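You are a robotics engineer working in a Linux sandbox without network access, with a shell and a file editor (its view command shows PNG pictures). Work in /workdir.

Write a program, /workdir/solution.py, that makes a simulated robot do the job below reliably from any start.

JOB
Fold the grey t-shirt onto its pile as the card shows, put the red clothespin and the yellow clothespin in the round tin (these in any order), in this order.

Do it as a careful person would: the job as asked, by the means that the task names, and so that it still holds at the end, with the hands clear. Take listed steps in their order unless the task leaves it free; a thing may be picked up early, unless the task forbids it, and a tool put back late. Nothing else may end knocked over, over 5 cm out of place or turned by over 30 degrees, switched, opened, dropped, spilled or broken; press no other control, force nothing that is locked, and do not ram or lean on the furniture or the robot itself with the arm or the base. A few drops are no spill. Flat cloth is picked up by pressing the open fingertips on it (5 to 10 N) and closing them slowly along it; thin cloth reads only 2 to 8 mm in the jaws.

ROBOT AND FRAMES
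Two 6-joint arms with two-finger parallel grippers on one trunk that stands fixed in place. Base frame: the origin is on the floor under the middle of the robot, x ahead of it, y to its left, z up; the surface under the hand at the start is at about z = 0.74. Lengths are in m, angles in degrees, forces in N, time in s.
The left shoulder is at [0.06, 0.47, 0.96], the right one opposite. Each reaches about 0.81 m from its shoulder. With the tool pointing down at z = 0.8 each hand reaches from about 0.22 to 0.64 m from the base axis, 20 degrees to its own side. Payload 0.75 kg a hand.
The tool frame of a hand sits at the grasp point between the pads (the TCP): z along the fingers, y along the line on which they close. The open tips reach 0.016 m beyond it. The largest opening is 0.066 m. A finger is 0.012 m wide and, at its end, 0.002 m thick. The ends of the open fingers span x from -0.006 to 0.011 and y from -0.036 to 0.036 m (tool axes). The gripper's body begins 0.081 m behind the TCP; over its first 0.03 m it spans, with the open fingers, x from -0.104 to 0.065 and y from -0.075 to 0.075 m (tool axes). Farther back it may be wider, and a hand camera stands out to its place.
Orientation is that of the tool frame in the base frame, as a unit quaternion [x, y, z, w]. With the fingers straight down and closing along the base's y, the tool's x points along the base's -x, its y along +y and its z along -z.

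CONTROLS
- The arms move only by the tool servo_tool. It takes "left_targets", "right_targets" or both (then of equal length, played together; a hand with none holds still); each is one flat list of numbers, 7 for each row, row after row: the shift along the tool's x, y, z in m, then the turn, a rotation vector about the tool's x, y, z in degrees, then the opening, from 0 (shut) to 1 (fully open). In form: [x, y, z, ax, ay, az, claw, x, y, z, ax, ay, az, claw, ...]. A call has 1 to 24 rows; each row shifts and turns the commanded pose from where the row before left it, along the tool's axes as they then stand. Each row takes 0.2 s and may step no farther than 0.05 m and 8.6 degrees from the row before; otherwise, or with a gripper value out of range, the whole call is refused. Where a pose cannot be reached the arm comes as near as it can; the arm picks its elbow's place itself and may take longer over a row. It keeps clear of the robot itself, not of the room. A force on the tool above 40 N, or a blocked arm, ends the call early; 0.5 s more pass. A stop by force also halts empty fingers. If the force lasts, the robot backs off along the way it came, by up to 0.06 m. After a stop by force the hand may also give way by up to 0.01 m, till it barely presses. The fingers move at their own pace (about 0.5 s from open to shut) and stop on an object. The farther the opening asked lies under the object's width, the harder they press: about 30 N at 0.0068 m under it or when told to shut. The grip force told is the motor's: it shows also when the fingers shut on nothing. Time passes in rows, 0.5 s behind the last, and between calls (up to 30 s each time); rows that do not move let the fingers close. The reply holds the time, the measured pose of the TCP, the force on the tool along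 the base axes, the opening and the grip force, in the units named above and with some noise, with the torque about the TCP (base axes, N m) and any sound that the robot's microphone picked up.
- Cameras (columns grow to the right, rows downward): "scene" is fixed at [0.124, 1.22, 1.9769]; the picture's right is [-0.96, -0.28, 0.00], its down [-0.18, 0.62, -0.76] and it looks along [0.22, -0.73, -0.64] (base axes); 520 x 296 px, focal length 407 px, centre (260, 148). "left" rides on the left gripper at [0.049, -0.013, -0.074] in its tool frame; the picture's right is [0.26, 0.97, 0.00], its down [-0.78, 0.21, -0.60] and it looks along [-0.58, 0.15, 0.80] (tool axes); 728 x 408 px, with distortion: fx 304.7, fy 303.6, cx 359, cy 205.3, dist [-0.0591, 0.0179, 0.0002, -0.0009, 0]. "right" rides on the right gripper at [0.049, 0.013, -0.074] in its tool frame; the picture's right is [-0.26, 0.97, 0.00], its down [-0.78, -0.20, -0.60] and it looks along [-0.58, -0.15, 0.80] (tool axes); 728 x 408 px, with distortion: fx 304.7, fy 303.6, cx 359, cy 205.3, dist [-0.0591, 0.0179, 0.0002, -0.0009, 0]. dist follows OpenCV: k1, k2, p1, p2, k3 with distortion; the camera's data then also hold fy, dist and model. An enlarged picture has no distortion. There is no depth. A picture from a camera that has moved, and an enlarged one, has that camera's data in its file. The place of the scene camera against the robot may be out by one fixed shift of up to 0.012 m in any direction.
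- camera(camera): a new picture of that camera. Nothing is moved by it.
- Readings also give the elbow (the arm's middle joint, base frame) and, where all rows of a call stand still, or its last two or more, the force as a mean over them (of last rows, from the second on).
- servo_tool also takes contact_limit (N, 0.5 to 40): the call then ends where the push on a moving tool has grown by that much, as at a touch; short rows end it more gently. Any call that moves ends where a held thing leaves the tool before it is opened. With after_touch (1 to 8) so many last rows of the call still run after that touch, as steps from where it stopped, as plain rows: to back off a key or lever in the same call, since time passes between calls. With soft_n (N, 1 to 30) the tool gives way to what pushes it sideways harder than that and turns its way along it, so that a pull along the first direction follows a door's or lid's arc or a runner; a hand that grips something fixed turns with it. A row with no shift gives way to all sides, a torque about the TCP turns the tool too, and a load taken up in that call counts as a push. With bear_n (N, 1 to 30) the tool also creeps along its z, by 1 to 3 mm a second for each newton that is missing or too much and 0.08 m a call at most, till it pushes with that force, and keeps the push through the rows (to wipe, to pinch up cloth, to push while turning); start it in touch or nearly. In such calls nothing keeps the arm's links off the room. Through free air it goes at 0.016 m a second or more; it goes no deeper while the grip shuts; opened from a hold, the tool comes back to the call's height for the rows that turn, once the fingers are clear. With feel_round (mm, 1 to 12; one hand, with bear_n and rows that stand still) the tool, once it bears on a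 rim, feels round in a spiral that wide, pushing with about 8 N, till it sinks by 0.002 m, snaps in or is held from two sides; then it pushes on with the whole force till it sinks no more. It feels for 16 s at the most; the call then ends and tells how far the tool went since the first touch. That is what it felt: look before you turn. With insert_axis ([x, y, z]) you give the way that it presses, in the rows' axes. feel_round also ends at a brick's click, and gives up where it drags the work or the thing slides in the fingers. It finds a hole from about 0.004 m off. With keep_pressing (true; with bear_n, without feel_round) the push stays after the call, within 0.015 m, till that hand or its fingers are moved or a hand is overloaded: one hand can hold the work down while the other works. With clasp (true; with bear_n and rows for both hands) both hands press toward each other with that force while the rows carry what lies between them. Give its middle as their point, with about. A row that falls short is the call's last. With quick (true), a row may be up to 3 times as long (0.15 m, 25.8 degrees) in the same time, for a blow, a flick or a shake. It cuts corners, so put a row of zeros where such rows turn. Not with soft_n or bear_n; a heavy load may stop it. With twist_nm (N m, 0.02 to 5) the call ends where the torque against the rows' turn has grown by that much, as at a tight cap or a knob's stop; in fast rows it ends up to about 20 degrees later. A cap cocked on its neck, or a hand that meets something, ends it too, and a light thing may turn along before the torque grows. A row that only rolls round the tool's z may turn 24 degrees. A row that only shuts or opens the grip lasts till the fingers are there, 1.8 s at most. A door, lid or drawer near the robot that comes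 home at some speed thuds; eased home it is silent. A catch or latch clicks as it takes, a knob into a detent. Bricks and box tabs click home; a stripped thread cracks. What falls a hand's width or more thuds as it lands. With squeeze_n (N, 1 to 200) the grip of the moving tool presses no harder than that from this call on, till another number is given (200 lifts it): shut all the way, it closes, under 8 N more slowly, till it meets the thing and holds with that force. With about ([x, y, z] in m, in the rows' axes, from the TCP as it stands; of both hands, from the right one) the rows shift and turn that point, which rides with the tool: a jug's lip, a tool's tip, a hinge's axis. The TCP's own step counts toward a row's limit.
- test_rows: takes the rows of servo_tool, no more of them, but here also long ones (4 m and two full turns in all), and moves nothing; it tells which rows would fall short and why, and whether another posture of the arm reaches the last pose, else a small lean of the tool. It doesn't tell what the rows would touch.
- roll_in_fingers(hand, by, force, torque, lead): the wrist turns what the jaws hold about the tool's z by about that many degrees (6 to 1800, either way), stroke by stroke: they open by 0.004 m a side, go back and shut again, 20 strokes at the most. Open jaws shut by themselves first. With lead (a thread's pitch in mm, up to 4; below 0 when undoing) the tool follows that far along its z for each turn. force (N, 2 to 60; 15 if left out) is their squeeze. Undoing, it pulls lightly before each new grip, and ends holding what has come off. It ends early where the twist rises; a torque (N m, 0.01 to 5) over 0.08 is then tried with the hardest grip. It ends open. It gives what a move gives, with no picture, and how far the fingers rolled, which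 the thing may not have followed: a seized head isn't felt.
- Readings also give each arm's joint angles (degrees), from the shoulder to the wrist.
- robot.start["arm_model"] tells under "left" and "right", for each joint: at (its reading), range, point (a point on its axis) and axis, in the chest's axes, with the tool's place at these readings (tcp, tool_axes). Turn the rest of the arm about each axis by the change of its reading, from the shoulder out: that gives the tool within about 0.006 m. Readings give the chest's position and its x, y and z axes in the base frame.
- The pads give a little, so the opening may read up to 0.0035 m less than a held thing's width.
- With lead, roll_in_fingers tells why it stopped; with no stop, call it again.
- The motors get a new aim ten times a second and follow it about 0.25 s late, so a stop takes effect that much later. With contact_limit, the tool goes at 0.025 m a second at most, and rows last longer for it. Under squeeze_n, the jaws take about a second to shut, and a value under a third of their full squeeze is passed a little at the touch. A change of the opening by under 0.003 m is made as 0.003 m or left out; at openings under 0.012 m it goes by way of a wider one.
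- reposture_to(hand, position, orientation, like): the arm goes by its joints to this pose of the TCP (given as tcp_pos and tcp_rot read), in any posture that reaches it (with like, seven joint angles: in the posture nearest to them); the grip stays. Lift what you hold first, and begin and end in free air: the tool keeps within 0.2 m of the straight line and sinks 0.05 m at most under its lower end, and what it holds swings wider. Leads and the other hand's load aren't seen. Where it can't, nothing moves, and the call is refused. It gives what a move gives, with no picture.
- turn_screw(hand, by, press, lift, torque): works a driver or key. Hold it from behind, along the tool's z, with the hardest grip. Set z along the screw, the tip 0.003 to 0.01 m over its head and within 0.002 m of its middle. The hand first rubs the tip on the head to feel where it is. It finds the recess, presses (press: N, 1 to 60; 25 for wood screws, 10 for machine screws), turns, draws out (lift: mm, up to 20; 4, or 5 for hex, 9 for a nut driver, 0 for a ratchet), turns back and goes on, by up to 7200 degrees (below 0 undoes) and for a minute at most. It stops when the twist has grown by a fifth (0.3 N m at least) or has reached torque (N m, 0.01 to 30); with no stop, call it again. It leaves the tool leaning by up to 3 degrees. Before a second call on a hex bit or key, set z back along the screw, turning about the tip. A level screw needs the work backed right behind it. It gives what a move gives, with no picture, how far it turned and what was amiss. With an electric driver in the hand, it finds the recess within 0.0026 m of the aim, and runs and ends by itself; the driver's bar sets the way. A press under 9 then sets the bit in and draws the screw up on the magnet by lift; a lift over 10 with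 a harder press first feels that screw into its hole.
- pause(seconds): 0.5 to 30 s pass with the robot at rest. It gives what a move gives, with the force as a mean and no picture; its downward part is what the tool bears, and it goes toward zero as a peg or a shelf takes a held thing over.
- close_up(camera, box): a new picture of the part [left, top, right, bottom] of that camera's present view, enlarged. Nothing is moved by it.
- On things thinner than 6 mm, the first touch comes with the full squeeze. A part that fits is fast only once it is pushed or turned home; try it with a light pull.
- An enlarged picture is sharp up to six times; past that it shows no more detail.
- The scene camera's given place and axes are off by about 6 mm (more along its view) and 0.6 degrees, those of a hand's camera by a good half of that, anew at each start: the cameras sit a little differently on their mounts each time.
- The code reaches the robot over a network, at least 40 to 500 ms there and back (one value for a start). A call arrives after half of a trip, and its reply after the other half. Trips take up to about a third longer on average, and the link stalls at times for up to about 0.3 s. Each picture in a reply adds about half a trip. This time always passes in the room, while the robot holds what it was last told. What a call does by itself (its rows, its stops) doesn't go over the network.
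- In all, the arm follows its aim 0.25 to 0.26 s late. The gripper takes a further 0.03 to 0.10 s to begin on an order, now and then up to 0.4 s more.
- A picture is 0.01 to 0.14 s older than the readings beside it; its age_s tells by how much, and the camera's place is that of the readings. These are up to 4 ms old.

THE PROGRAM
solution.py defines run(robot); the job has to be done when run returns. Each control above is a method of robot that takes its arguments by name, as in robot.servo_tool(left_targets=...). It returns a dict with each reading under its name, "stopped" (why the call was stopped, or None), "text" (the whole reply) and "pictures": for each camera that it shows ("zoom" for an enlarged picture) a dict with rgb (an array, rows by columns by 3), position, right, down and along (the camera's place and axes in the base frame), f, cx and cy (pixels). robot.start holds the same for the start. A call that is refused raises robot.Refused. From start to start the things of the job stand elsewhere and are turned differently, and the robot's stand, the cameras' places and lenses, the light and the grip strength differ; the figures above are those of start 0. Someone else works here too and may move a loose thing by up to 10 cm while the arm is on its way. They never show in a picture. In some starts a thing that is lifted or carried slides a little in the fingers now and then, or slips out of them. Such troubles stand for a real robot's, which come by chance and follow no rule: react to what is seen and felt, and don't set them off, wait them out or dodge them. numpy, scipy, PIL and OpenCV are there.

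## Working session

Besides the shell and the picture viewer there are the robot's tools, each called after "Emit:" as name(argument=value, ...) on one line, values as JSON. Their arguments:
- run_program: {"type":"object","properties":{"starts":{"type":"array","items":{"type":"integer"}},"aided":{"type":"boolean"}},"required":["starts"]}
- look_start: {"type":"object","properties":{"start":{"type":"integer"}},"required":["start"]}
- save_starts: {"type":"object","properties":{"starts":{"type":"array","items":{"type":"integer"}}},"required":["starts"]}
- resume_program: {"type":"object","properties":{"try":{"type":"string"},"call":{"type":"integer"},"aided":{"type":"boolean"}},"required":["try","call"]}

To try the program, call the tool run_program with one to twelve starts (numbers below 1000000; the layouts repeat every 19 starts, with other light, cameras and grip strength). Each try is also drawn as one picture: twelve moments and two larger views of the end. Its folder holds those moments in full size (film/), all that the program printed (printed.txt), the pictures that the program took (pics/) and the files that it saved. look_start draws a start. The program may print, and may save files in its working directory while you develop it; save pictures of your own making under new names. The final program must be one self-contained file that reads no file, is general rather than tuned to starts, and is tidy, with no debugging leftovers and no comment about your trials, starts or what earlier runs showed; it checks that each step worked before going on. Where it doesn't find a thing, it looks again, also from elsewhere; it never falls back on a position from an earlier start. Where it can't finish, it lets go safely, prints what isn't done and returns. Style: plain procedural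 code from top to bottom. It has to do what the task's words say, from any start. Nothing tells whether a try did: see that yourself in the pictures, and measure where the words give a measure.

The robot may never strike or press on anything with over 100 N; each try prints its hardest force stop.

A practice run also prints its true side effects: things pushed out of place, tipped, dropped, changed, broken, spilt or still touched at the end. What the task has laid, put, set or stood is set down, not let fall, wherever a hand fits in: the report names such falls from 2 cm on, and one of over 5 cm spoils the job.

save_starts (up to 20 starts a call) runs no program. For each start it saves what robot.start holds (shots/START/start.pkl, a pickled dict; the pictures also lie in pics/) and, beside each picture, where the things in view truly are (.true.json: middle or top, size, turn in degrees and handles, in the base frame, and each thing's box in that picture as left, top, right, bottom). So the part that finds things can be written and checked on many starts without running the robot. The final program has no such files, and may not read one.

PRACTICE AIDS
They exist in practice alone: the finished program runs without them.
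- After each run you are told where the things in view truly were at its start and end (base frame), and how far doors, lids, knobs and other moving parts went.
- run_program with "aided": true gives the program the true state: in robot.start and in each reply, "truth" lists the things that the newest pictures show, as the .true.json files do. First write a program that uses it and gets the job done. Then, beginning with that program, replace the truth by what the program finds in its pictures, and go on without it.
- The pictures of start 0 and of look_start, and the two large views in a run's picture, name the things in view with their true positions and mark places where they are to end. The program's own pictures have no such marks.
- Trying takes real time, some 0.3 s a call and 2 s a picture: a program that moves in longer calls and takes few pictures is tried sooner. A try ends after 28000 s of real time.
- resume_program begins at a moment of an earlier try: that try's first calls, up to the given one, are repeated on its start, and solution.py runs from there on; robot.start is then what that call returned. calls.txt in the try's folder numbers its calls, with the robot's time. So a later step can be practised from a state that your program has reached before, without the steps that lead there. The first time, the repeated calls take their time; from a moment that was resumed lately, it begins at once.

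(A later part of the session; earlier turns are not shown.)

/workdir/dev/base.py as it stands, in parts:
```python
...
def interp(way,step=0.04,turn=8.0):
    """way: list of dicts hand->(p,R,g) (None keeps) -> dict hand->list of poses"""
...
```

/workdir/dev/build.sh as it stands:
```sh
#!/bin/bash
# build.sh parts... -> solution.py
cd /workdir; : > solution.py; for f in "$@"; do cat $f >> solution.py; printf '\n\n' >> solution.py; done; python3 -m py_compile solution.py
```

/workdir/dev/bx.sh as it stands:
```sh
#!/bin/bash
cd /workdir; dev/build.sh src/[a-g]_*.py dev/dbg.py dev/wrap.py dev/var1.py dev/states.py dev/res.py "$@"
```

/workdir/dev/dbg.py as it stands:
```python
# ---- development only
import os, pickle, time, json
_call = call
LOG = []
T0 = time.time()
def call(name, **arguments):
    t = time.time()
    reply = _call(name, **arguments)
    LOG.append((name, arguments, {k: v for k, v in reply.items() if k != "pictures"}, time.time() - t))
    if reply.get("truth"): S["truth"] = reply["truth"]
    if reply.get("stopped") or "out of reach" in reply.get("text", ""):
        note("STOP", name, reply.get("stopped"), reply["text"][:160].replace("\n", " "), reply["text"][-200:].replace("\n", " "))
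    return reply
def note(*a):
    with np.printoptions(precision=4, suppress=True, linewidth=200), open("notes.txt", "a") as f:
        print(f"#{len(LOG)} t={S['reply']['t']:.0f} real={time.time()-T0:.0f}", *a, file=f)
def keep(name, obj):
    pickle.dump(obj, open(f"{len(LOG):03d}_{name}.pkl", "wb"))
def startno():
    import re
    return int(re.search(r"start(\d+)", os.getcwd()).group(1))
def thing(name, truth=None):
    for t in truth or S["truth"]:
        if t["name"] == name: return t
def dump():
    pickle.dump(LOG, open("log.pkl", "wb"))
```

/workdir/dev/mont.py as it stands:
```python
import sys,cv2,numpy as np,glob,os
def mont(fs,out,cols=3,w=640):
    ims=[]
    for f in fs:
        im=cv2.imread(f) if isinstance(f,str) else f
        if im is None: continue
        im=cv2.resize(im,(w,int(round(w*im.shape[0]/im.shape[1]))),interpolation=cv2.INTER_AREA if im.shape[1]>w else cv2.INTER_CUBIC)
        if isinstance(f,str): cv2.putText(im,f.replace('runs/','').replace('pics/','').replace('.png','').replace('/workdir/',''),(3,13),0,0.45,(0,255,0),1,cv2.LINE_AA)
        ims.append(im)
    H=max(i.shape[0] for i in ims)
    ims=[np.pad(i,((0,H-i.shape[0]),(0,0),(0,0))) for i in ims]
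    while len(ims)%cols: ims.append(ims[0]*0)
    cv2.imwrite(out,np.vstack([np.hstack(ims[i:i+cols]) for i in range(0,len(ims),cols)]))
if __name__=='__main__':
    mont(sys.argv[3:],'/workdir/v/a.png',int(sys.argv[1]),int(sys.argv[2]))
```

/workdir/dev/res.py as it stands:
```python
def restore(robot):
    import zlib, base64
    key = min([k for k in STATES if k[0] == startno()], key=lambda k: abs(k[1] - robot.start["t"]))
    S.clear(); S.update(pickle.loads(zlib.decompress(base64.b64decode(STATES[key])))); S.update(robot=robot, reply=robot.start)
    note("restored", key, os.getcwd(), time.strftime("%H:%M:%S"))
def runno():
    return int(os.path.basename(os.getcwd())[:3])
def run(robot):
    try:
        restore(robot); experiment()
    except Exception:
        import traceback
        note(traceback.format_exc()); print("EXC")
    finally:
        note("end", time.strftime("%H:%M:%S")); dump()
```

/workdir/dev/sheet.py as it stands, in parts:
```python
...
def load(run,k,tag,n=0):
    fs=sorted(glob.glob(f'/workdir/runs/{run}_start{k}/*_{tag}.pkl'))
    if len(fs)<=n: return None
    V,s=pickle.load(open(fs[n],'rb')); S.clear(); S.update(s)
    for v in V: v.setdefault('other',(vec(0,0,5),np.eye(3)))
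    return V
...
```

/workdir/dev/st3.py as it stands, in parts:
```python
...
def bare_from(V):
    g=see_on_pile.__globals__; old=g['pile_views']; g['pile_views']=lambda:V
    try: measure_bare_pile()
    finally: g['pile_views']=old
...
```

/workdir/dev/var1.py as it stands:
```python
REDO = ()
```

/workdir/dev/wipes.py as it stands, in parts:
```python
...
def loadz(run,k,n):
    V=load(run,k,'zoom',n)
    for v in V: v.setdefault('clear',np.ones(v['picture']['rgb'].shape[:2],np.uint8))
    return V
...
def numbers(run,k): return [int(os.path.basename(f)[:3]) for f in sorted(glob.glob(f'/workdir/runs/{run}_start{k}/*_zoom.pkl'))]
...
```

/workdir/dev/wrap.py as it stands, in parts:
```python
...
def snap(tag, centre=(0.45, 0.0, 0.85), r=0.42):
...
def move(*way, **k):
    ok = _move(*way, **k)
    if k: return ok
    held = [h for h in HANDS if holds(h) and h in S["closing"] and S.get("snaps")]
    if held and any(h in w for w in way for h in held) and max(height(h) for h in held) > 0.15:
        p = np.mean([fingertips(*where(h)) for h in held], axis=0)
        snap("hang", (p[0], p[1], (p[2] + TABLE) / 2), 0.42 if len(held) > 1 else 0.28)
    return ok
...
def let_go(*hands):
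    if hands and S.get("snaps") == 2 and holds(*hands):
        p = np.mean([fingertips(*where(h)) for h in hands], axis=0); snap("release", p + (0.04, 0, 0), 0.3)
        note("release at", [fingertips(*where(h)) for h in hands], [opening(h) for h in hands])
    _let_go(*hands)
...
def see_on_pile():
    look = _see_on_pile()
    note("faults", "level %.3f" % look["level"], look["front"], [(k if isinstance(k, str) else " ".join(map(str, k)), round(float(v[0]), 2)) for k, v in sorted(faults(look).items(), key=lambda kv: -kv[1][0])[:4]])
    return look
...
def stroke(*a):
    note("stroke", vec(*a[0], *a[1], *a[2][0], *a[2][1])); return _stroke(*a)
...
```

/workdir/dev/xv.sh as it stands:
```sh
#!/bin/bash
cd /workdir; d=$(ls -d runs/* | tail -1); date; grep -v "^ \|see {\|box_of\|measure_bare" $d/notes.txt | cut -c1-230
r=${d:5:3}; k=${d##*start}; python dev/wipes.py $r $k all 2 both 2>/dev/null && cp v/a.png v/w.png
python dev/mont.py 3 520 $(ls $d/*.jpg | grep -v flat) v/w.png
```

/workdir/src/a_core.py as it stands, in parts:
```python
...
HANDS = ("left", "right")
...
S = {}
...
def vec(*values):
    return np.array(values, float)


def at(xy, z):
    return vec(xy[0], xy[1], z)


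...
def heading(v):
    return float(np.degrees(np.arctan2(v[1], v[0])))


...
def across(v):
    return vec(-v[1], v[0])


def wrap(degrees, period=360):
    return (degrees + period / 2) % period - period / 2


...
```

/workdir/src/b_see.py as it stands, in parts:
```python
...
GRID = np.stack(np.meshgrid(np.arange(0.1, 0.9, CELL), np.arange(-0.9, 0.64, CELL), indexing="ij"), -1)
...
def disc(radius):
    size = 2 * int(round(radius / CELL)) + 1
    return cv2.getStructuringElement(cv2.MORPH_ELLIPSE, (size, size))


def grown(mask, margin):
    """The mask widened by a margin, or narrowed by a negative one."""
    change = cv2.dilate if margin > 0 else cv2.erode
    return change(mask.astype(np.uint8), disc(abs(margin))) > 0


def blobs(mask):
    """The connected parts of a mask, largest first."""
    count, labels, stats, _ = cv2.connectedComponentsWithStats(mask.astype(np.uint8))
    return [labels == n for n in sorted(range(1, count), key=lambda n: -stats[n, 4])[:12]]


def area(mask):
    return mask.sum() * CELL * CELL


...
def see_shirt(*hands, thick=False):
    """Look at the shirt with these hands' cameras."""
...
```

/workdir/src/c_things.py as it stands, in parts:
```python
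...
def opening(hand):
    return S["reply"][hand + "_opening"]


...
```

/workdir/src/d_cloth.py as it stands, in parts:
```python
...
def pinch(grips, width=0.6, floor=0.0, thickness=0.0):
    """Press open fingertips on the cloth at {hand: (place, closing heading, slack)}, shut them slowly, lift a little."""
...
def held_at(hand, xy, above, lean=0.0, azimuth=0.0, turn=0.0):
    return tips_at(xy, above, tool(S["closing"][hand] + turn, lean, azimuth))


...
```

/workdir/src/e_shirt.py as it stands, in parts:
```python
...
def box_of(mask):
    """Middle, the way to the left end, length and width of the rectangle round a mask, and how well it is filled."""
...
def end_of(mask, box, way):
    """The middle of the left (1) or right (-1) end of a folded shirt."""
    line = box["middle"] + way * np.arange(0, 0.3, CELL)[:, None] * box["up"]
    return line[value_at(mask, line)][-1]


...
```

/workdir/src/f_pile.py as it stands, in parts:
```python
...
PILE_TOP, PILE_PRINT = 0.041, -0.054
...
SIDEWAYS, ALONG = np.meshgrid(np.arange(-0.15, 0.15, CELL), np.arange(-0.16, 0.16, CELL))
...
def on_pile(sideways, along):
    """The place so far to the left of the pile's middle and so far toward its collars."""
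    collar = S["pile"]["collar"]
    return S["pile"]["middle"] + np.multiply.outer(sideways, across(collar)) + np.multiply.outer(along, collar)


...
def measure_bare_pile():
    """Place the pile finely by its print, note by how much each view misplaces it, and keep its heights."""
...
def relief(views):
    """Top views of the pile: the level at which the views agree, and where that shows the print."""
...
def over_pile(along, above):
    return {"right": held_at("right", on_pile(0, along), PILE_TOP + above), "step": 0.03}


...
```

```bash
cd /workdir; cat > dev/x_top.py <<'E'
def experiment():
    shirt = see_shirt(*HANDS, thick=True); box = box_of(shirt["mask"])
    measure_bare_pile()
    up, fold = box["up"], end_of(shirt["mask"], box, -1)
    points = GRID[shirt["mask"]] - fold
    fold = fold + across(up) * (np.percentile(points[np.abs(points @ up - 0.05) < 0.025] @ across(up), (1, 99)).mean() - X.get("far", 0))
    inset = X.get("inset", 0.03)
    if not pinch({"right": (fold + inset * up, heading(up) + X.get("skew", 0), 0)}, width=X.get("width", 1.0), floor=0.003, thickness=0.0055): return
    snap("shut", at(fold, 0.77), 0.17)
    hang = box["length"] - 0.018 - inset
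    air, end = X.get("air", 0), X.get("end", 0)
    move({"right": held_at("right", fold + 0.45 * hang * up, 0.7 * hang, air, heading(-up)), "step": 0.035},
         {"right": held_at("right", fold + 0.55 * hang * up, hang + 0.1, air, heading(-up)), "step": 0.035})
    if X.get("short"): return
    S["closing"]["right"] += wrap(heading(-S["pile"]["collar"]) - heading(up))
    far_edge, release, az = box["length"] / 2 - 0.022, X.get("release", 0.075), heading(S["pile"]["collar"])
    def over(along, above, lean):
        return {"right": held_at("right", on_pile(0, along), PILE_TOP + above, lean, az), "step": 0.03}
    move(over(far_edge + 0.035, hang + 0.05, air), {"rows": 3})
    hang -= np.clip(13 * (opening("right") - 0.007), -0.006, 0.018)
    heights, spans = hang * vec(0.1, 0.4, 0.67, 0.89, 1.0), hang * vec(0.97, 0.81, 0.55, 0.2, 0.0)
    move(*[over(far_edge + 0.035 * (above - release) / (hang - release) - np.interp(above, heights, spans), above, np.interp(above, (release, hang), (end, air)))
           for above in (*heights[:1:-1], release)])
    let_go("right")
    see_on_pile()
E
echo 'X = dict(far=-0.010)' > dev/xp.py; dev/bx.sh dev/xp.py dev/x_top.py
```

```text
(no output)
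```

Emit:
resume_program(try="019_start35", call=132, aided=true)

```text
start 35: the program ran to its end; ended at 344 s after 28 calls; force stops 0; side effects: none; picture: runs/022_start35/film.png
truly, at the start (base frame, m): grey t-shirt middle [0.488, -0.127, 0.766], its own corners (two of the hem, then the upper outer ends) [[0.431, -0.145, 0.746], [0.462, -0.101, 0.742], [0.495, -0.162, 0.741], [0.5, 0.018, 0.747]], the middle of its top edge [0.531, -0.093, 0.742], 20% lying open; red clothespin middle [0.353, 0.315, 0.745], turned 38.0 degrees; tin top [0.597, 0.161, 0.744], turned -80.0 degrees; yellow clothespin middle [0.423, 0.179, 0.745], turned -116.0 degrees; round tin middle [0.597, 0.161, 0.765], turned -80.0 degrees
truly, at the end (base frame, m): grey t-shirt middle [0.541, -0.465, 0.802], its own corners (two of the hem, then the upper outer ends) [[0.613, -0.464, 0.784], [0.63, -0.564, 0.793], [0.599, -0.44, 0.819], [0.561, -0.502, 0.789]], the middle of its top edge [0.635, -0.475, 0.783], 24% lying open; red clothespin middle [0.538, 0.401, 0.745], turned 39.0 degrees; tin top [0.676, 0.384, 0.744], turned -67.0 degrees; yellow clothespin middle [0.419, 0.402, 0.745], turned -118.0 degrees
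```

```bash
cd /workdir; dev/xv.sh
```

```text
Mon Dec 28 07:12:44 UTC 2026
#0 t=301 real=15 restored (35, 301.9) /workdir/runs/022_start35 07:05:42
#11 t=311 real=41 pile {'centre': [0.38, 0.016, 0.753], 'corners': [[0.477, -0.094, 0.756], [0.492, 0.126, 0.747], [0.288, 0.135, 0.746], [0.267, -0.078, 0.757]], 'top_z': 0.796, 'own_corners': [[0.443, 0.107, 0.767], [0.363, 0.08
#13 t=319 real=107 STOP servo_tool stopped in row 8 (right hand): the held thing left the tool; the commanded pose is now the measured one t: 319.4 left_tcp_pos: [0.2354, 0.2342, 1.3667] left_tcp_rot: [-0.337, 0.85, -0.35, -0.204]
#14 t=321 real=140 pinch (1.0, 6.0, 0.003) real 98 [('right', array([ 0.3668, -0.0641]), 89, 'lean', 3, 'op', 0.0059, 15.4, 'tips', array([ 0.3657, -0.0626,  0.7628]))]
#21 t=333 real=326 release at [array([ 0.4763, -0.4697,  0.8467])] [0.0056]
#28 t=343 real=371 pile {'centre': [0.541, -0.465, 0.802], 'corners': [[0.649, -0.553, 0.796], [0.673, -0.406, 0.791], [0.459, -0.37, 0.795], [0.431, -0.552, 0.818]], 'top_z': 0.832, 'own_corners': [[0.613, -0.464, 0.784], [0.63, 
#28 t=343 real=371 faults level 0.040 True [('aside 0.08', 1.5), ('short 0.045 -0.118', 1.1), ('along', 0.71), ('bump', 0.63)]
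#28 t=343 real=371 end 07:11:38
```

View /workdir/v/a.png

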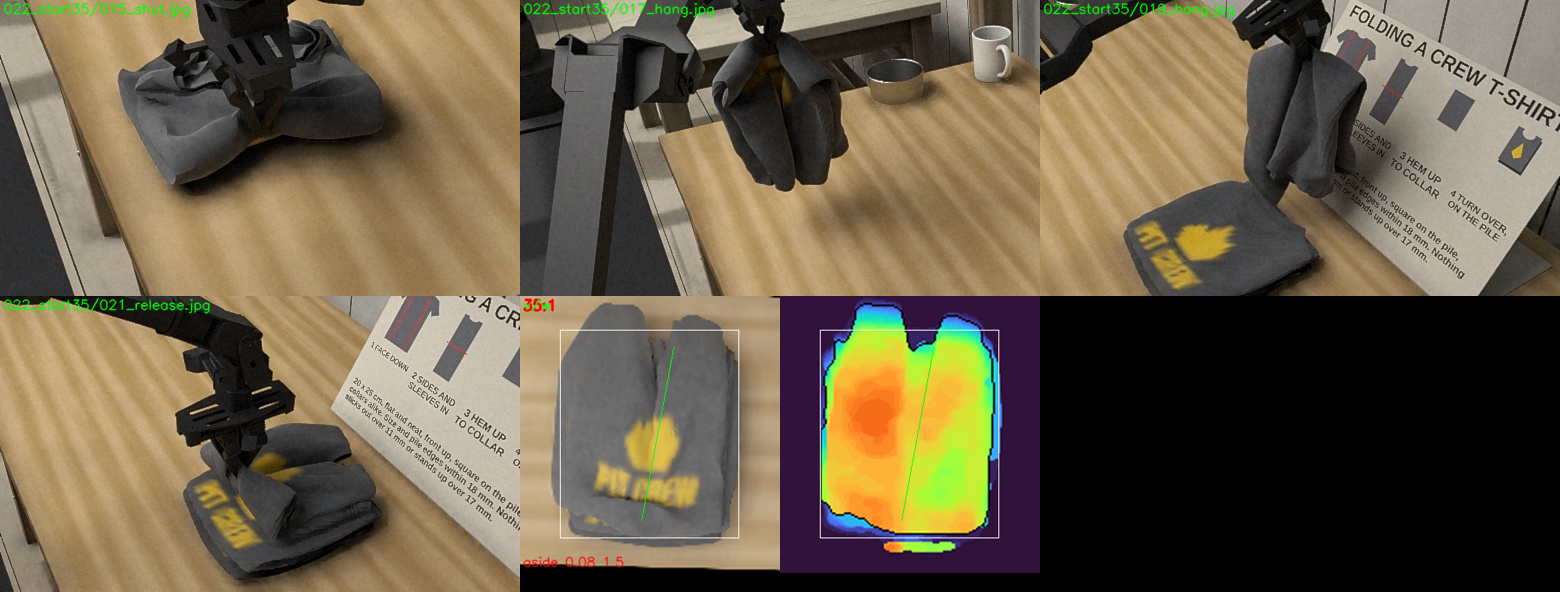

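```bash
cd /workdir; echo 'X = dict(far=0.0, inset=0.05, release=0.09)' > dev/xp.py; dev/bx.sh dev/xp.py dev/x_top.py; python dev/wipes.py 018 9,16 all 8 rgb; cp v/a.png v/b.png
```

```text
(no output)
```

Emit:
resume_program(try="019_start35", call=132, aided=true)

```text
start 35: the program ran to its end; ended at 342 s after 27 calls; force stops 0; side effects: none; picture: runs/023_start35/film.png
truly, at the start (base frame, m): grey t-shirt middle [0.488, -0.127, 0.766], its own corners (two of the hem, then the upper outer ends) [[0.431, -0.145, 0.746], [0.462, -0.101, 0.742], [0.495, -0.162, 0.741], [0.5, 0.018, 0.747]], the middle of its top edge [0.531, -0.093, 0.742], 20% lying open; red clothespin middle [0.353, 0.315, 0.745], turned 38.0 degrees; tin top [0.597, 0.161, 0.744], turned -80.0 degrees; yellow clothespin middle [0.423, 0.179, 0.745], turned -116.0 degrees; round tin middle [0.597, 0.161, 0.765], turned -80.0 degrees
truly, at the end (base frame, m): grey t-shirt middle [0.558, -0.468, 0.805], its own corners (two of the hem, then the upper outer ends) [[0.629, -0.436, 0.79], [0.647, -0.501, 0.802], [0.602, -0.429, 0.811], [0.568, -0.501, 0.79]], the middle of its top edge [0.677, -0.479, 0.781], 20% lying open; red clothespin middle [0.538, 0.401, 0.745], turned 39.0 degrees; tin top [0.676, 0.384, 0.744], turned -67.0 degrees; yellow clothespin middle [0.419, 0.402, 0.745], turned -118.0 degrees
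```

```bash
cd /workdir; dev/xv.sh
```

```text
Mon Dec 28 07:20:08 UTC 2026
#0 t=301 real=13 restored (35, 301.9) /workdir/runs/023_start35 07:13:52
#11 t=311 real=36 pile {'centre': [0.38, 0.016, 0.753], 'corners': [[0.477, -0.094, 0.756], [0.492, 0.126, 0.747], [0.288, 0.135, 0.746], [0.267, -0.078, 0.757]], 'top_z': 0.796, 'own_corners': [[0.443, 0.107, 0.767], [0.363, 0.08
#13 t=320 real=124 pinch (1.0, 6.0, 0.003) real 87 [('right', array([ 0.377 , -0.0443]), 89, 'lean', 1, 'op', 0.0081, 24.4, 'tips', array([ 0.3755, -0.0455,  0.7623]))]
#20 t=331 real=290 release at [array([ 0.5318, -0.4695,  0.8614])] [0.0078]
#27 t=341 real=331 pile {'centre': [0.558, -0.468, 0.805], 'corners': [[0.497, -0.563, 0.806], [0.687, -0.541, 0.791], [0.683, -0.403, 0.777], [0.493, -0.371, 0.821]], 'top_z': 0.842, 'own_corners': [[0.629, -0.436, 0.79], [0.647,
#27 t=341 real=332 faults level 0.042 False [('short 0.045 -0.118', 3.1), ('short -0.045 -0.118', 3.1), ('along', 2.51), ('bump', 1.05)]
#27 t=341 real=332 end 07:19:11
```

View /workdir/v/a.png

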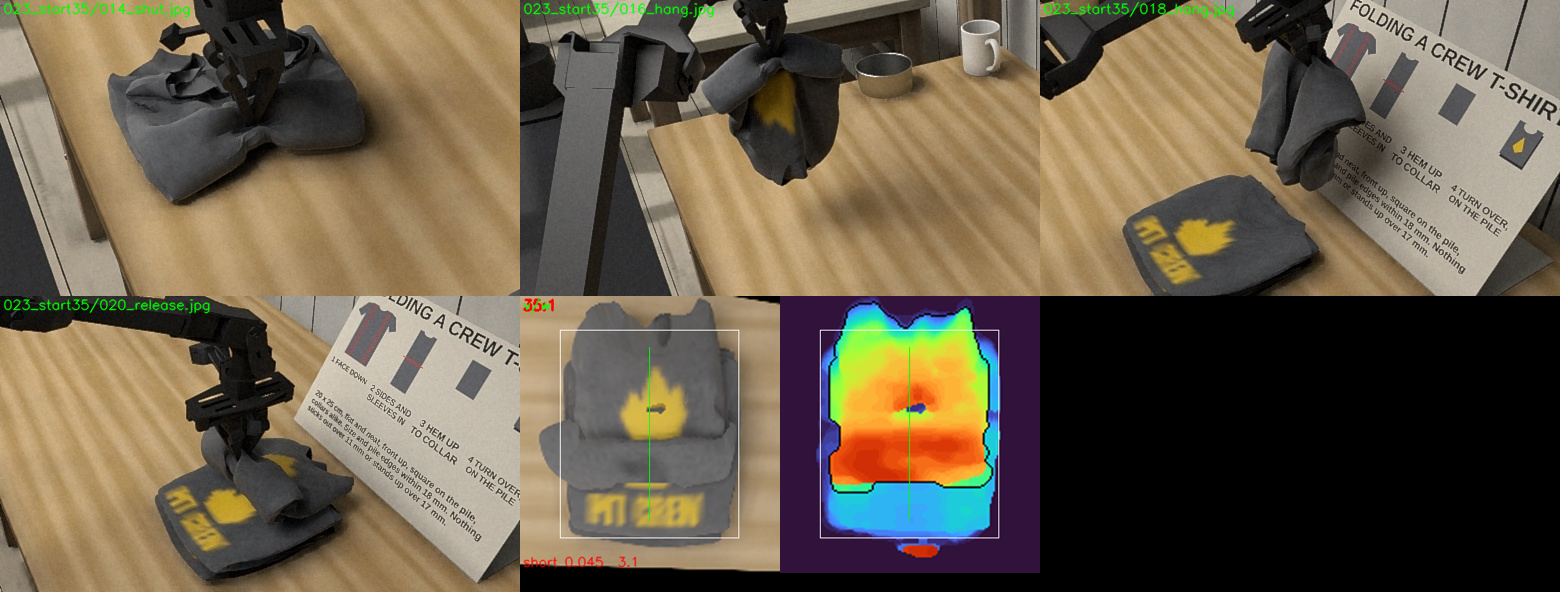

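View /workdir/v/b.png

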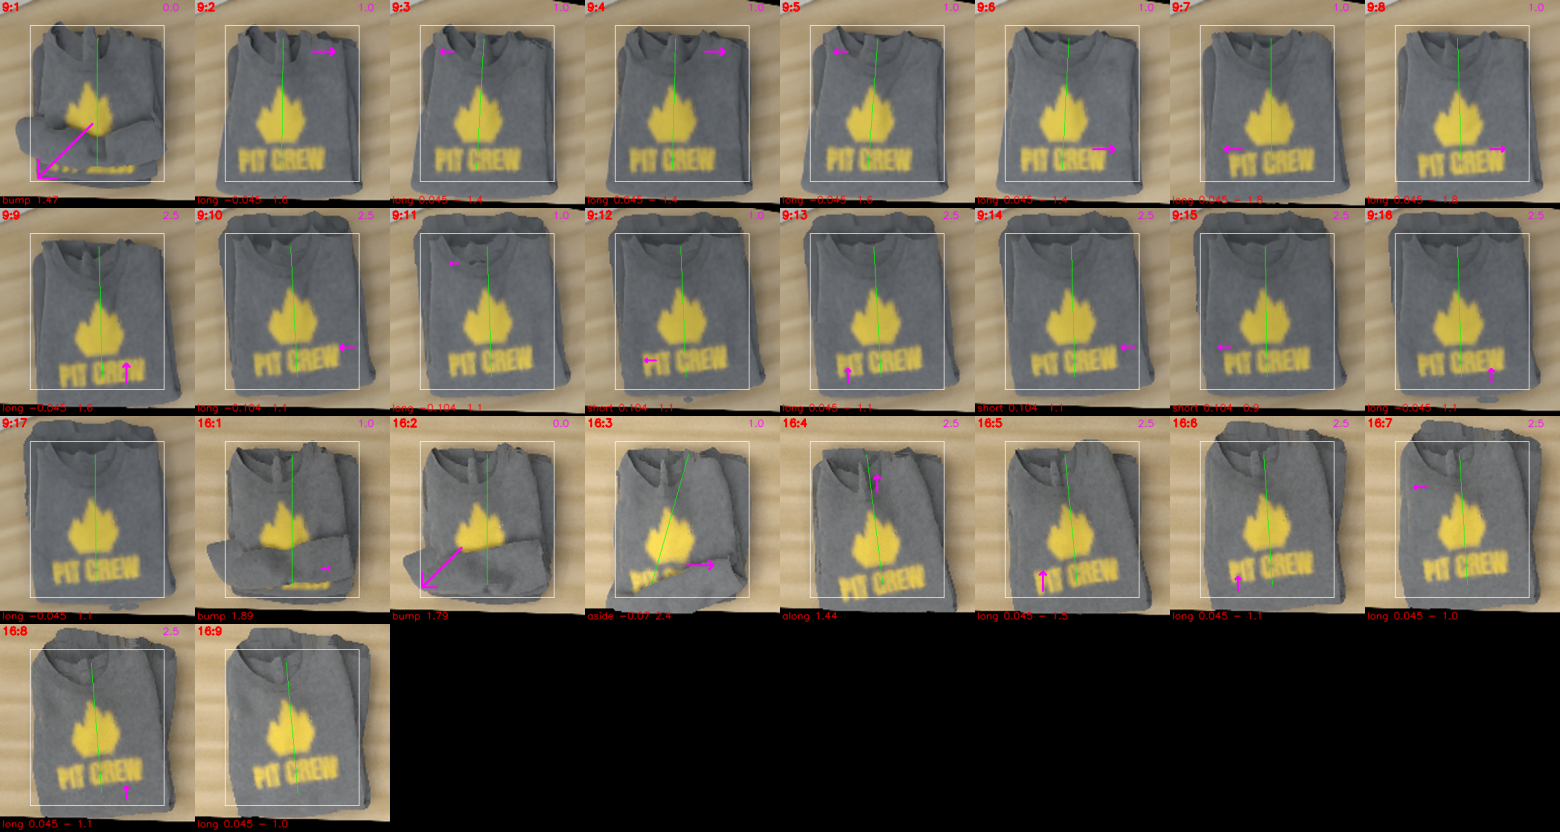

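```bash
cd /workdir; cat > dev/x_deep.py <<'E'
def experiment():
    shirt = see_shirt(*HANDS, thick=True); box = box_of(shirt["mask"])
    measure_bare_pile()
    up, fold = box["up"], end_of(shirt["mask"], box, -1)
    points = GRID[shirt["mask"]] - fold
    fold = fold + across(up) * (np.percentile(points[np.abs(points @ up - 0.05) < 0.025] @ across(up), (1, 99)).mean() - X.get("far", 0))
    inset = X.get("inset", 0.05)
    if not pinch({"right": (fold + inset * up, heading(up), 0)}, width=1.0, floor=0.003, thickness=0.0055): return
    hang = box["length"] - 0.01 - inset
    move({"right": held_at("right", fold + (inset + 0.3 * hang) * up, 0.7 * hang), "step": 0.035},
         {"right": held_at("right", fold + (inset + 0.4 * hang) * up, hang + 0.1), "step": 0.035})
    S["closing"]["right"] += wrap(heading(-S["pile"]["collar"]) - heading(up))
    far_edge, release = box["length"] / 2 - 0.012, X.get("release", 0.05)
    move(over_pile(far_edge + 0.025, hang + 0.05), {"rows": 3})
    heights, spans = hang * vec(0.1, 0.4, 0.67, 0.89, 1.0), hang * vec(0.97, 0.81, 0.55, 0.2, 0.0)
    move(*[over_pile(far_edge + 0.025 * (above - release) / (hang - release) - np.interp(above, heights, spans), above)
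           for above in (*heights[:0:-1], release)])
    let_go("right")
    look = see_on_pile()
    heights = cv2.morphologyEx(look["heights"], cv2.MORPH_OPEN, disc(0.008)) * look["mask"]
    raised = blobs((heights > look["level"] + 0.01) & (ALONG < 0.02))[0]
    edge = np.percentile(ALONG[raised & (np.abs(SIDEWAYS) < 0.03)], 95)
    note("edge", edge, area(raised))
    stroke(vec(0, edge + 0.02), vec(0, -0.085), ((look["level"] - 0.003, 0.0), (look["level"] - 0.003, 0.0)))
E
echo 'X = dict()' > dev/xp.py; dev/bx.sh dev/xp.py dev/x_deep.py
```

```text
(no output)
```

Emit:
resume_program(try="019_start35", call=132, aided=true)

```text
start 35: the program ran to its end; ended at 358 s after 34 calls; force stops 0; side effects: none; picture: runs/024_start35/film.png
truly, at the start (base frame, m): grey t-shirt middle [0.488, -0.127, 0.766], its own corners (two of the hem, then the upper outer ends) [[0.431, -0.145, 0.746], [0.462, -0.101, 0.742], [0.495, -0.162, 0.741], [0.5, 0.018, 0.747]], the middle of its top edge [0.531, -0.093, 0.742], 20% lying open; red clothespin middle [0.353, 0.315, 0.745], turned 38.0 degrees; tin top [0.597, 0.161, 0.744], turned -80.0 degrees; yellow clothespin middle [0.423, 0.179, 0.745], turned -116.0 degrees; round tin middle [0.597, 0.161, 0.765], turned -80.0 degrees
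truly, at the end (base frame, m): grey t-shirt middle [0.522, -0.47, 0.801], its own corners (two of the hem, then the upper outer ends) [[0.598, -0.443, 0.785], [0.624, -0.481, 0.797], [0.572, -0.444, 0.807], [0.543, -0.498, 0.796]], the middle of its top edge [0.642, -0.497, 0.793], 23% lying open; red clothespin middle [0.538, 0.401, 0.745], turned 39.0 degrees; tin top [0.676, 0.384, 0.744], turned -67.0 degrees; yellow clothespin middle [0.419, 0.402, 0.745], turned -118.0 degrees
```

```bash
cd /workdir; sed -i 's/all 2 both/all 4 both/; s#^python dev/mont.py.*#python dev/mont.py 3 520 $(ls $d/*.jpg | grep -v flat); python -c "import cv2,numpy as np; cv2.imwrite(\\"v/a.png\\",np.vstack([cv2.imread(\\"v/a.png\\"),cv2.imread(\\"v/w.png\\")]))"#' dev/xv.sh; dev/xv.sh
```

```text
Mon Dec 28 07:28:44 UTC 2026
#0 t=301 real=12 restored (35, 301.9) /workdir/runs/024_start35 07:21:31
#11 t=311 real=34 pile {'centre': [0.38, 0.016, 0.753], 'corners': [[0.477, -0.094, 0.756], [0.492, 0.126, 0.747], [0.288, 0.135, 0.746], [0.267, -0.078, 0.757]], 'top_z': 0.796, 'own_corners': [[0.443, 0.107, 0.767], [0.363, 0.08
#13 t=320 real=105 pinch (1.0, 6.0, 0.003) real 70 [('right', array([ 0.377 , -0.0443]), 89, 'lean', 1, 'op', 0.0081, 24.1, 'tips', array([ 0.3751, -0.0458,  0.7623]))]
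#19 t=332 real=286 release at [array([ 0.492 , -0.468 ,  0.8235])] [0.0078]
#26 t=342 real=336 pile {'centre': [0.53, -0.469, 0.803], 'corners': [[0.473, -0.567, 0.802], [0.651, -0.557, 0.798], [0.659, -0.415, 0.786], [0.46, -0.372, 0.817]], 'top_z': 0.844, 'own_corners': [[0.598, -0.444, 0.786], [0.625, 
#26 t=342 real=337 faults level 0.044 False [('short 0.045 -0.118', 1.5), ('short -0.045 -0.118', 1.5), ('short 0.104 -0.055', 1.12), ('bump', 1.05)]
#26 t=342 real=337 edge -0.0439999999999999 0.003056
#26 t=342 real=337 stroke [ 0.    -0.024  0.    -0.085  0.041  0.     0.041  0.   ]
#34 t=357 real=388 pile {'centre': [0.522, -0.47, 0.801], 'corners': [[0.65, -0.557, 0.799], [0.663, -0.419, 0.78], [0.43, -0.363, 0.804], [0.453, -0.572, 0.814]], 'top_z': 0.837, 'own_corners': [[0.598, -0.443, 0.785], [0.624, -0
#34 t=357 real=388 faults level 0.034 True [('aside 0.08', 2.11), ('bump', 1.16), ('short 0.104 0.05', 0.8), ('short 0.104 -0.055', 0.8)]
#34 t=357 real=388 end 07:27:47
```

View /workdir/v/a.png

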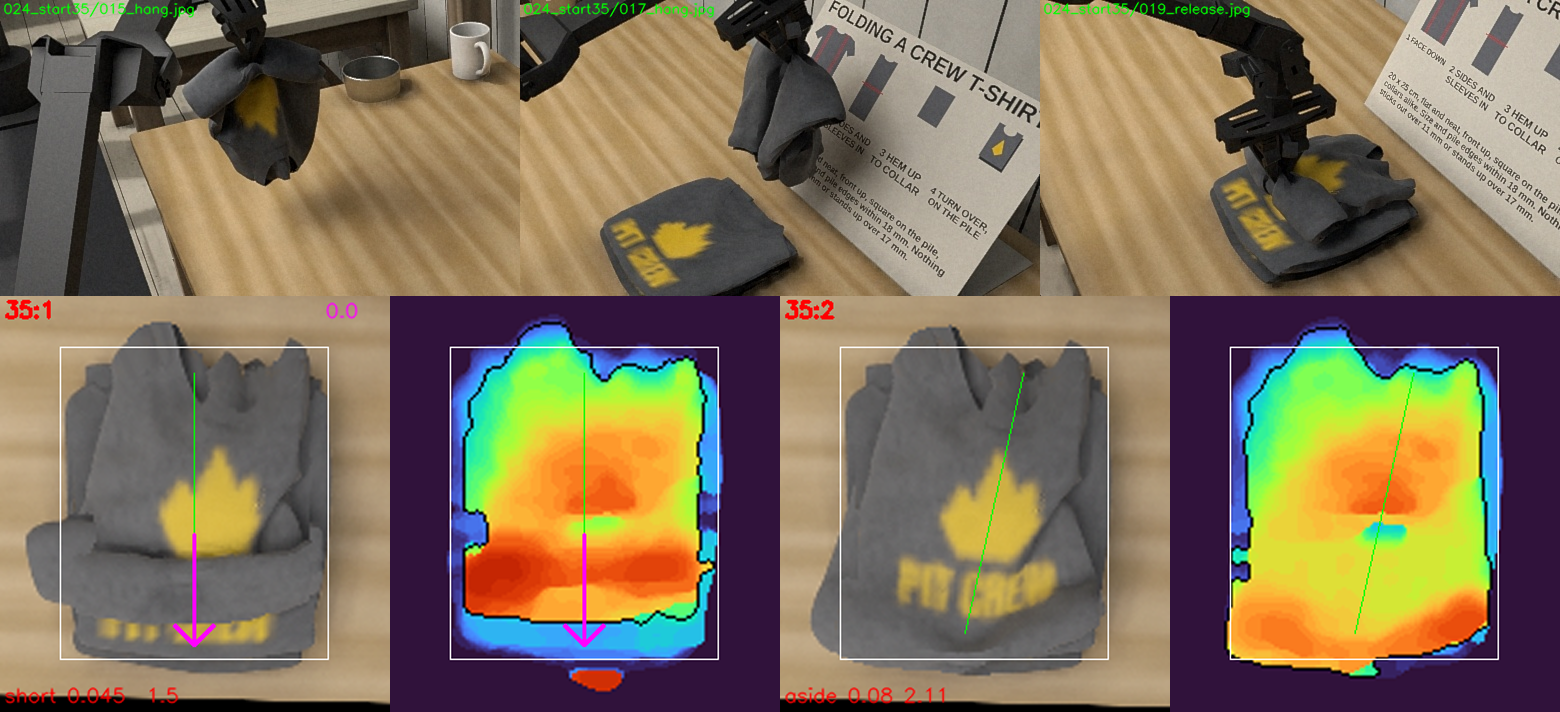

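```bash
cd /workdir; echo 'X = dict(far=-0.008, release=0.07)' > dev/xp.py; dev/bx.sh dev/xp.py dev/x_deep.py
```

```text
(no output)
```

Emit:
resume_program(try="019_start35", call=132, aided=true)

```text
start 35: the program ran to its end; ended at 358 s after 34 calls; force stops 0; side effects: none; picture: runs/025_start35/film.png
truly, at the start (base frame, m): grey t-shirt middle [0.488, -0.127, 0.766], its own corners (two of the hem, then the upper outer ends) [[0.431, -0.145, 0.746], [0.462, -0.101, 0.742], [0.495, -0.162, 0.741], [0.5, 0.018, 0.747]], the middle of its top edge [0.531, -0.093, 0.742], 20% lying open; red clothespin middle [0.353, 0.315, 0.745], turned 38.0 degrees; tin top [0.597, 0.161, 0.744], turned -80.0 degrees; yellow clothespin middle [0.423, 0.179, 0.745], turned -116.0 degrees; round tin middle [0.597, 0.161, 0.765], turned -80.0 degrees
truly, at the end (base frame, m): grey t-shirt middle [0.528, -0.46, 0.8], its own corners (two of the hem, then the upper outer ends) [[0.598, -0.445, 0.789], [0.616, -0.504, 0.791], [0.582, -0.432, 0.812], [0.534, -0.513, 0.795]], the middle of its top edge [0.655, -0.496, 0.795], 25% lying open; red clothespin middle [0.538, 0.401, 0.745], turned 39.0 degrees; tin top [0.676, 0.384, 0.744], turned -67.0 degrees; yellow clothespin middle [0.419, 0.402, 0.745], turned -118.0 degrees
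```

```bash
cd /workdir; dev/xv.sh
```

```text
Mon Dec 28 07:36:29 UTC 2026
#0 t=301 real=11 restored (35, 301.9) /workdir/runs/025_start35 07:29:54
#11 t=311 real=30 pile {'centre': [0.38, 0.016, 0.753], 'corners': [[0.477, -0.094, 0.756], [0.492, 0.126, 0.747], [0.288, 0.135, 0.746], [0.267, -0.078, 0.757]], 'top_z': 0.796, 'own_corners': [[0.443, 0.107, 0.767], [0.363, 0.08
#13 t=320 real=104 pinch (1.0, 6.0, 0.003) real 73 [('right', array([ 0.369 , -0.0442]), 89, 'lean', 1, 'op', 0.0081, 17.7, 'tips', array([ 0.3676, -0.0459,  0.7611]))]
#19 t=332 real=263 release at [array([ 0.5023, -0.469 ,  0.8426])] [0.0078]
#26 t=342 real=302 pile {'centre': [0.536, -0.463, 0.805], 'corners': [[0.651, -0.553, 0.797], [0.672, -0.426, 0.786], [0.513, -0.358, 0.815], [0.45, -0.545, 0.804]], 'top_z': 0.867, 'own_corners': [[0.598, -0.445, 0.789], [0.616,
#26 t=342 real=303 faults level 0.044 False [('short 0.045 -0.118', 2.4), ('bump', 1.89), ('short -0.045 -0.118', 1.4), ('along', 1.17)]
#26 t=342 real=303 edge -0.033899999999999895 0.0038120000000000003
#26 t=342 real=303 stroke [ 0.     -0.0139  0.     -0.085   0.041   0.      0.041   0.    ]
#34 t=357 real=343 pile {'centre': [0.528, -0.46, 0.8], 'corners': [[0.651, -0.553, 0.797], [0.672, -0.426, 0.786], [0.451, -0.343, 0.802], [0.424, -0.548, 0.8]], 'top_z': 0.836, 'own_corners': [[0.598, -0.445, 0.789], [0.616, -0.
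#34 t=357 real=344 faults level 0.036 True [('aside 0.08', 1.5), ('long -0.045 -0.118', 1.0), ('bump', 0.95), ('long 0.104 -0.055', 0.91)]
#34 t=357 real=344 end 07:35:27
```

View /workdir/v/a.png

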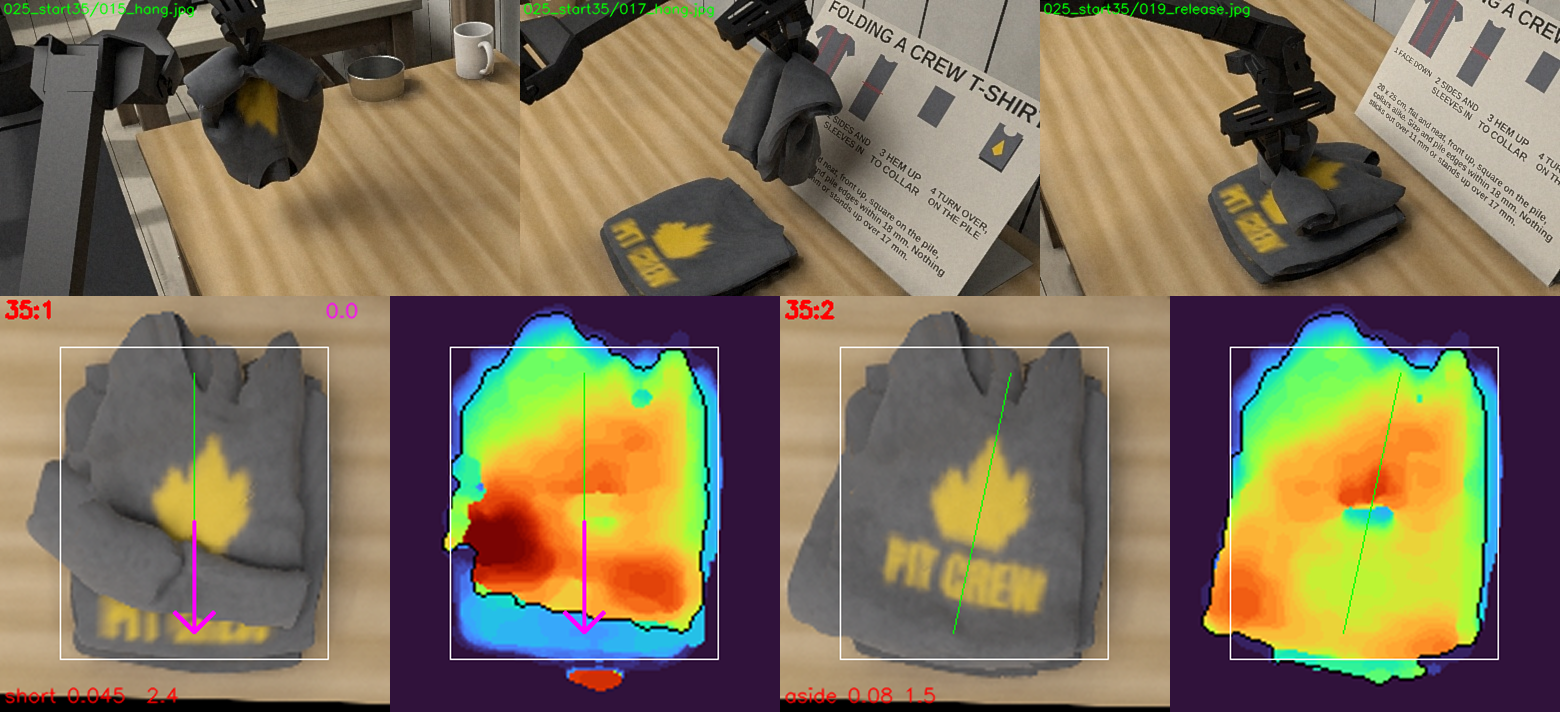

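```bash
cd /workdir; cat dev/eff.py dev/eff2.py; ls -la /tmp/looks*
```

```text
import sys; sys.path.insert(0,'/workdir/dev')
from wipes import *
run=sys.argv[1]; D={}
for k in sys.argv[2].split(','):
    W=strokes(run,k); nums=numbers(run,k); D[k]=[]
    for n in range(1,len(nums)):
        V=loadz(run,k,n); look=look_from(V); w=[w for c,w in W if nums[n]<=c<(nums+[9999])[n+1]]
        D[k].append(dict(look=look,bare=S['bare'],stroke=w[0] if w else None,n=n,call=nums[n],pile=S['pile']['middle'],collar=S['pile']['collar']))
pickle.dump(D,open(f'/tmp/looks{run}.pkl','wb'))
import sys; sys.path.insert(0,'/workdir/dev')
from st3 import *
D=pickle.load(open(f'/tmp/looks{sys.argv[1]}.pkl','rb'))
def feats(l): return 1000*vec(l['line'](.08),l['line'](-.07),past_end(l,1),past_end(l,-1),*[past_rim(l,s,o).mean() for s,o in RIM[:4]],l['level'],cv2.blur(l['heights'],(5,5))[20:-20,20:-20].max())
print('          lineC lineF  endC endF  Lc Lf Rc Rf  lvl top')
for k,rows in D.items():
    print('==',k,rows[0]['pile'],round(heading(rows[0]['collar'])))
    for r in rows:
        w=r['stroke']; print('%2d'%r['n'],' '.join('%4d'%round(x) for x in feats(r['look'])),'' if w is None else ' (%4d,%4d)+(%3d,%3d) F%.1f'%(*(1000*w[:4]),w[5]))
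-rw-r--r-- 1 agent agent 40936707 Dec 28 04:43 /tmp/looks018.pkl
-rw-r--r-- 1 agent agent 31561771 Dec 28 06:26 /tmp/looks019.pkl
```

```bash
cd /workdir; nproc; cat > dev/marks.py <<'E'
import sys; sys.path.insert(0,'/workdir/dev')
from wipes import *
from multiprocessing import Pool
cv2.setNumThreads(1)
def one(a):
    run,k,n=a
    V=loadz(run,k,n)
    if n==0 or 'bare' not in S:
        bare_from(V)
    h,m=relief(V)
    return a,(h,m,S['bare'])
if __name__=='__main__':
    jobs=[]
    for run in sys.argv[1].split(','):
        for d in sorted(glob.glob(f'/workdir/runs/{run}_start*')):
            k=d.split('start')[1]; N=len(numbers(run,k))
            if N>1: jobs+=[(run,k,n) for n in sorted({0,1,N-1})]
    pickle.dump(dict(Pool().map(one,jobs)),open('/tmp/marks.pkl','wb'))
E
time python dev/marks.py 018,019,024,025
cat > /tmp/m.py <<'E'
import sys; sys.path.insert(0,'/workdir/dev')
from st3 import *
D=pickle.load(open('/tmp/marks.pkl','rb')); P=np.dstack([SIDEWAYS,ALONG]); out={}
for (run,k,n),(h,m,b) in D.items():
    s='-'
    for core in blobs(grown(m,-.008))[:1]:
        fl=grown(core,.012)&m; pic=P[fl]; le=m&~fl&(np.abs(ALONG-pic[:,1].mean()+.06)<.028); L=P[le]
        if len(L)>20: s='fl %4.1f w%3.0f at%4.0f le %4.1f w%3.0f dy%3.0f'%(area(fl)*1e4,1000*np.ptp(np.percentile(pic[:,0],(2,98))),1000*pic[:,1].mean(),area(le)*1e4,1000*np.ptp(np.percentile(L[:,0],(2,98))),1000*(pic[:,1].mean()-L[:,1].mean()))
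    out.setdefault((run,k),[]).append('%-42s'%s)
for k,v in out.items(): print(k[0],'%2s'%k[1],'|'.join(v))
E
python /tmp/m.py
```

```text
2
018 10 fl 37.1 w 64 at -29 le 27.0 w118 dy 59    |fl 30.4 w 54 at   1 le  7.4 w 62 dy 59    |fl 32.8 w 58 at  -5 le 21.0 w108 dy 56    
018 11 fl 37.3 w 62 at -29 le 27.9 w118 dy 59    |fl 32.0 w 56 at  -4 le 22.3 w112 dy 60    |fl 33.4 w 58 at -12 le 23.4 w116 dy 60    
018 12 fl 36.9 w 64 at -28 le 27.2 w118 dy 59    |fl 32.2 w 62 at  -2 le 24.0 w118 dy 56    |fl 31.9 w 62 at   1 le 25.5 w122 dy 57    
018 14 fl 37.6 w 62 at -28 le 28.4 w118 dy 59    |fl 35.9 w 62 at   2 le 23.1 w116 dy 57    |fl 35.4 w 62 at   1 le 24.9 w122 dy 59    
018 16 fl 37.0 w 64 at -28 le 27.9 w120 dy 60    |fl 28.9 w 62 at -20 le  4.0 w 64 dy 81    |fl 35.0 w 61 at  -8 le 24.7 w120 dy 59    
018 17 fl 36.6 w 62 at -29 le 27.5 w118 dy 59    |fl 30.6 w 56 at -21 le 21.4 w114 dy 55    |fl 34.8 w 58 at -10 le 24.6 w124 dy 59    
018  3 fl 36.8 w 62 at -29 le 26.7 w117 dy 59    |fl 30.0 w 54 at   3 le 22.2 w118 dy 55    |fl 33.3 w 62 at   2 le 23.7 w126 dy 57    
018  4 fl 37.8 w 64 at -29 le 27.2 w118 dy 60    |fl 35.5 w 60 at -17 le 22.5 w122 dy 57    |fl 35.0 w 60 at -17 le 23.0 w118 dy 57    
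018  6 fl 37.1 w 63 at -28 le 27.6 w120 dy 59    |fl 30.8 w 58 at  -5 le  8.8 w110 dy 62    |fl 32.8 w 58 at -15 le 22.5 w118 dy 56    
018  7 fl 36.8 w 64 at -29 le 27.6 w118 dy 59    |fl 36.3 w 64 at -13 le 24.3 w116 dy 59    |fl 35.1 w 62 at  -3 le 26.0 w124 dy 58    
018  9 fl 37.2 w 64 at -28 le 27.5 w120 dy 60    |fl 32.0 w 60 at -18 le  6.8 w119 dy 82    |fl 36.1 w 62 at -19 le 25.6 w124 dy 58    
019 19 fl 36.6 w 64 at -27 le 27.6 w118 dy 60    |fl 34.7 w 62 at   2 le 24.8 w118 dy 60    |fl 33.8 w 62 at  -5 le 25.9 w122 dy 59    
019 20 fl 37.8 w 62 at -29 le 27.7 w118 dy 59    |fl 32.1 w 58 at -10 le 23.9 w118 dy 56    |fl 33.5 w 59 at  -4 le 24.9 w118 dy 60    
019 21 fl 37.4 w 62 at -29 le 27.3 w118 dy 59    |fl 20.0 w 42 at  -3 le 21.6 w112 dy 49    |fl 31.5 w 61 at   3 le 24.5 w122 dy 54    
019 24 fl 36.1 w 62 at -29 le 26.4 w118 dy 59    |fl 20.8 w 41 at -14 le 13.4 w118 dy 71    |fl 30.8 w 62 at -51 le 22.2 w122 dy 50    
019 25 fl 36.8 w 63 at -28 le 27.3 w120 dy 60    |fl 34.2 w 64 at  11 le 15.2 w 84 dy 58    |fl 34.3 w 62 at  -2 le 26.0 w122 dy 59    
019 28 fl 36.8 w 64 at -29 le 27.3 w119 dy 60    |fl 35.6 w 62 at   3 le 24.6 w116 dy 57    |fl 34.5 w 62 at  -9 le 24.3 w118 dy 58    
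019 32 fl 37.1 w 62 at -28 le 27.9 w120 dy 60    |fl 25.8 w 50 at   2 le 20.1 w108 dy 53    |fl 33.6 w 62 at   6 le 25.2 w123 dy 57    
019 33 fl 37.1 w 63 at -28 le 27.8 w118 dy 59    |fl 34.7 w 62 at   0 le 23.4 w116 dy 58    |fl 33.2 w 60 at  -6 le 24.6 w122 dy 58    
019 34 fl 36.6 w 63 at -28 le 27.7 w118 dy 60    |fl 27.6 w 50 at   6 le 22.6 w112 dy 56    |fl 34.3 w 62 at   7 le 25.4 w124 dy 58    
019 35 fl 37.2 w 64 at -28 le 27.6 w120 dy 59    |fl 31.4 w 58 at -10 le  9.5 w112 dy 56    |fl 32.3 w 58 at -46 le 26.0 w124 dy 57    
019 37 fl 37.0 w 64 at -27 le 28.1 w120 dy 60    |fl 13.0 w 28 at  10 le 11.1 w 82 dy 51    |fl 23.0 w 48 at  -8 le 14.0 w102 dy 46    
024 35 fl 37.1 w 64 at -28 le 27.4 w119 dy 59    |fl 38.0 w 64 at -10 le  5.8 w120 dy 85    |fl 35.0 w 64 at -12 le 21.7 w110 dy 54    
025 35 fl 37.0 w 64 at -28 le 27.8 w118 dy 60    |fl 35.9 w 64 at  -1 le  3.1 w 55 dy 83    |fl 34.6 w 64 at  -0 le 24.1 w112 dy 58    
real	0m26.022s
user	0m47.043s
sys	0m3.560s
```

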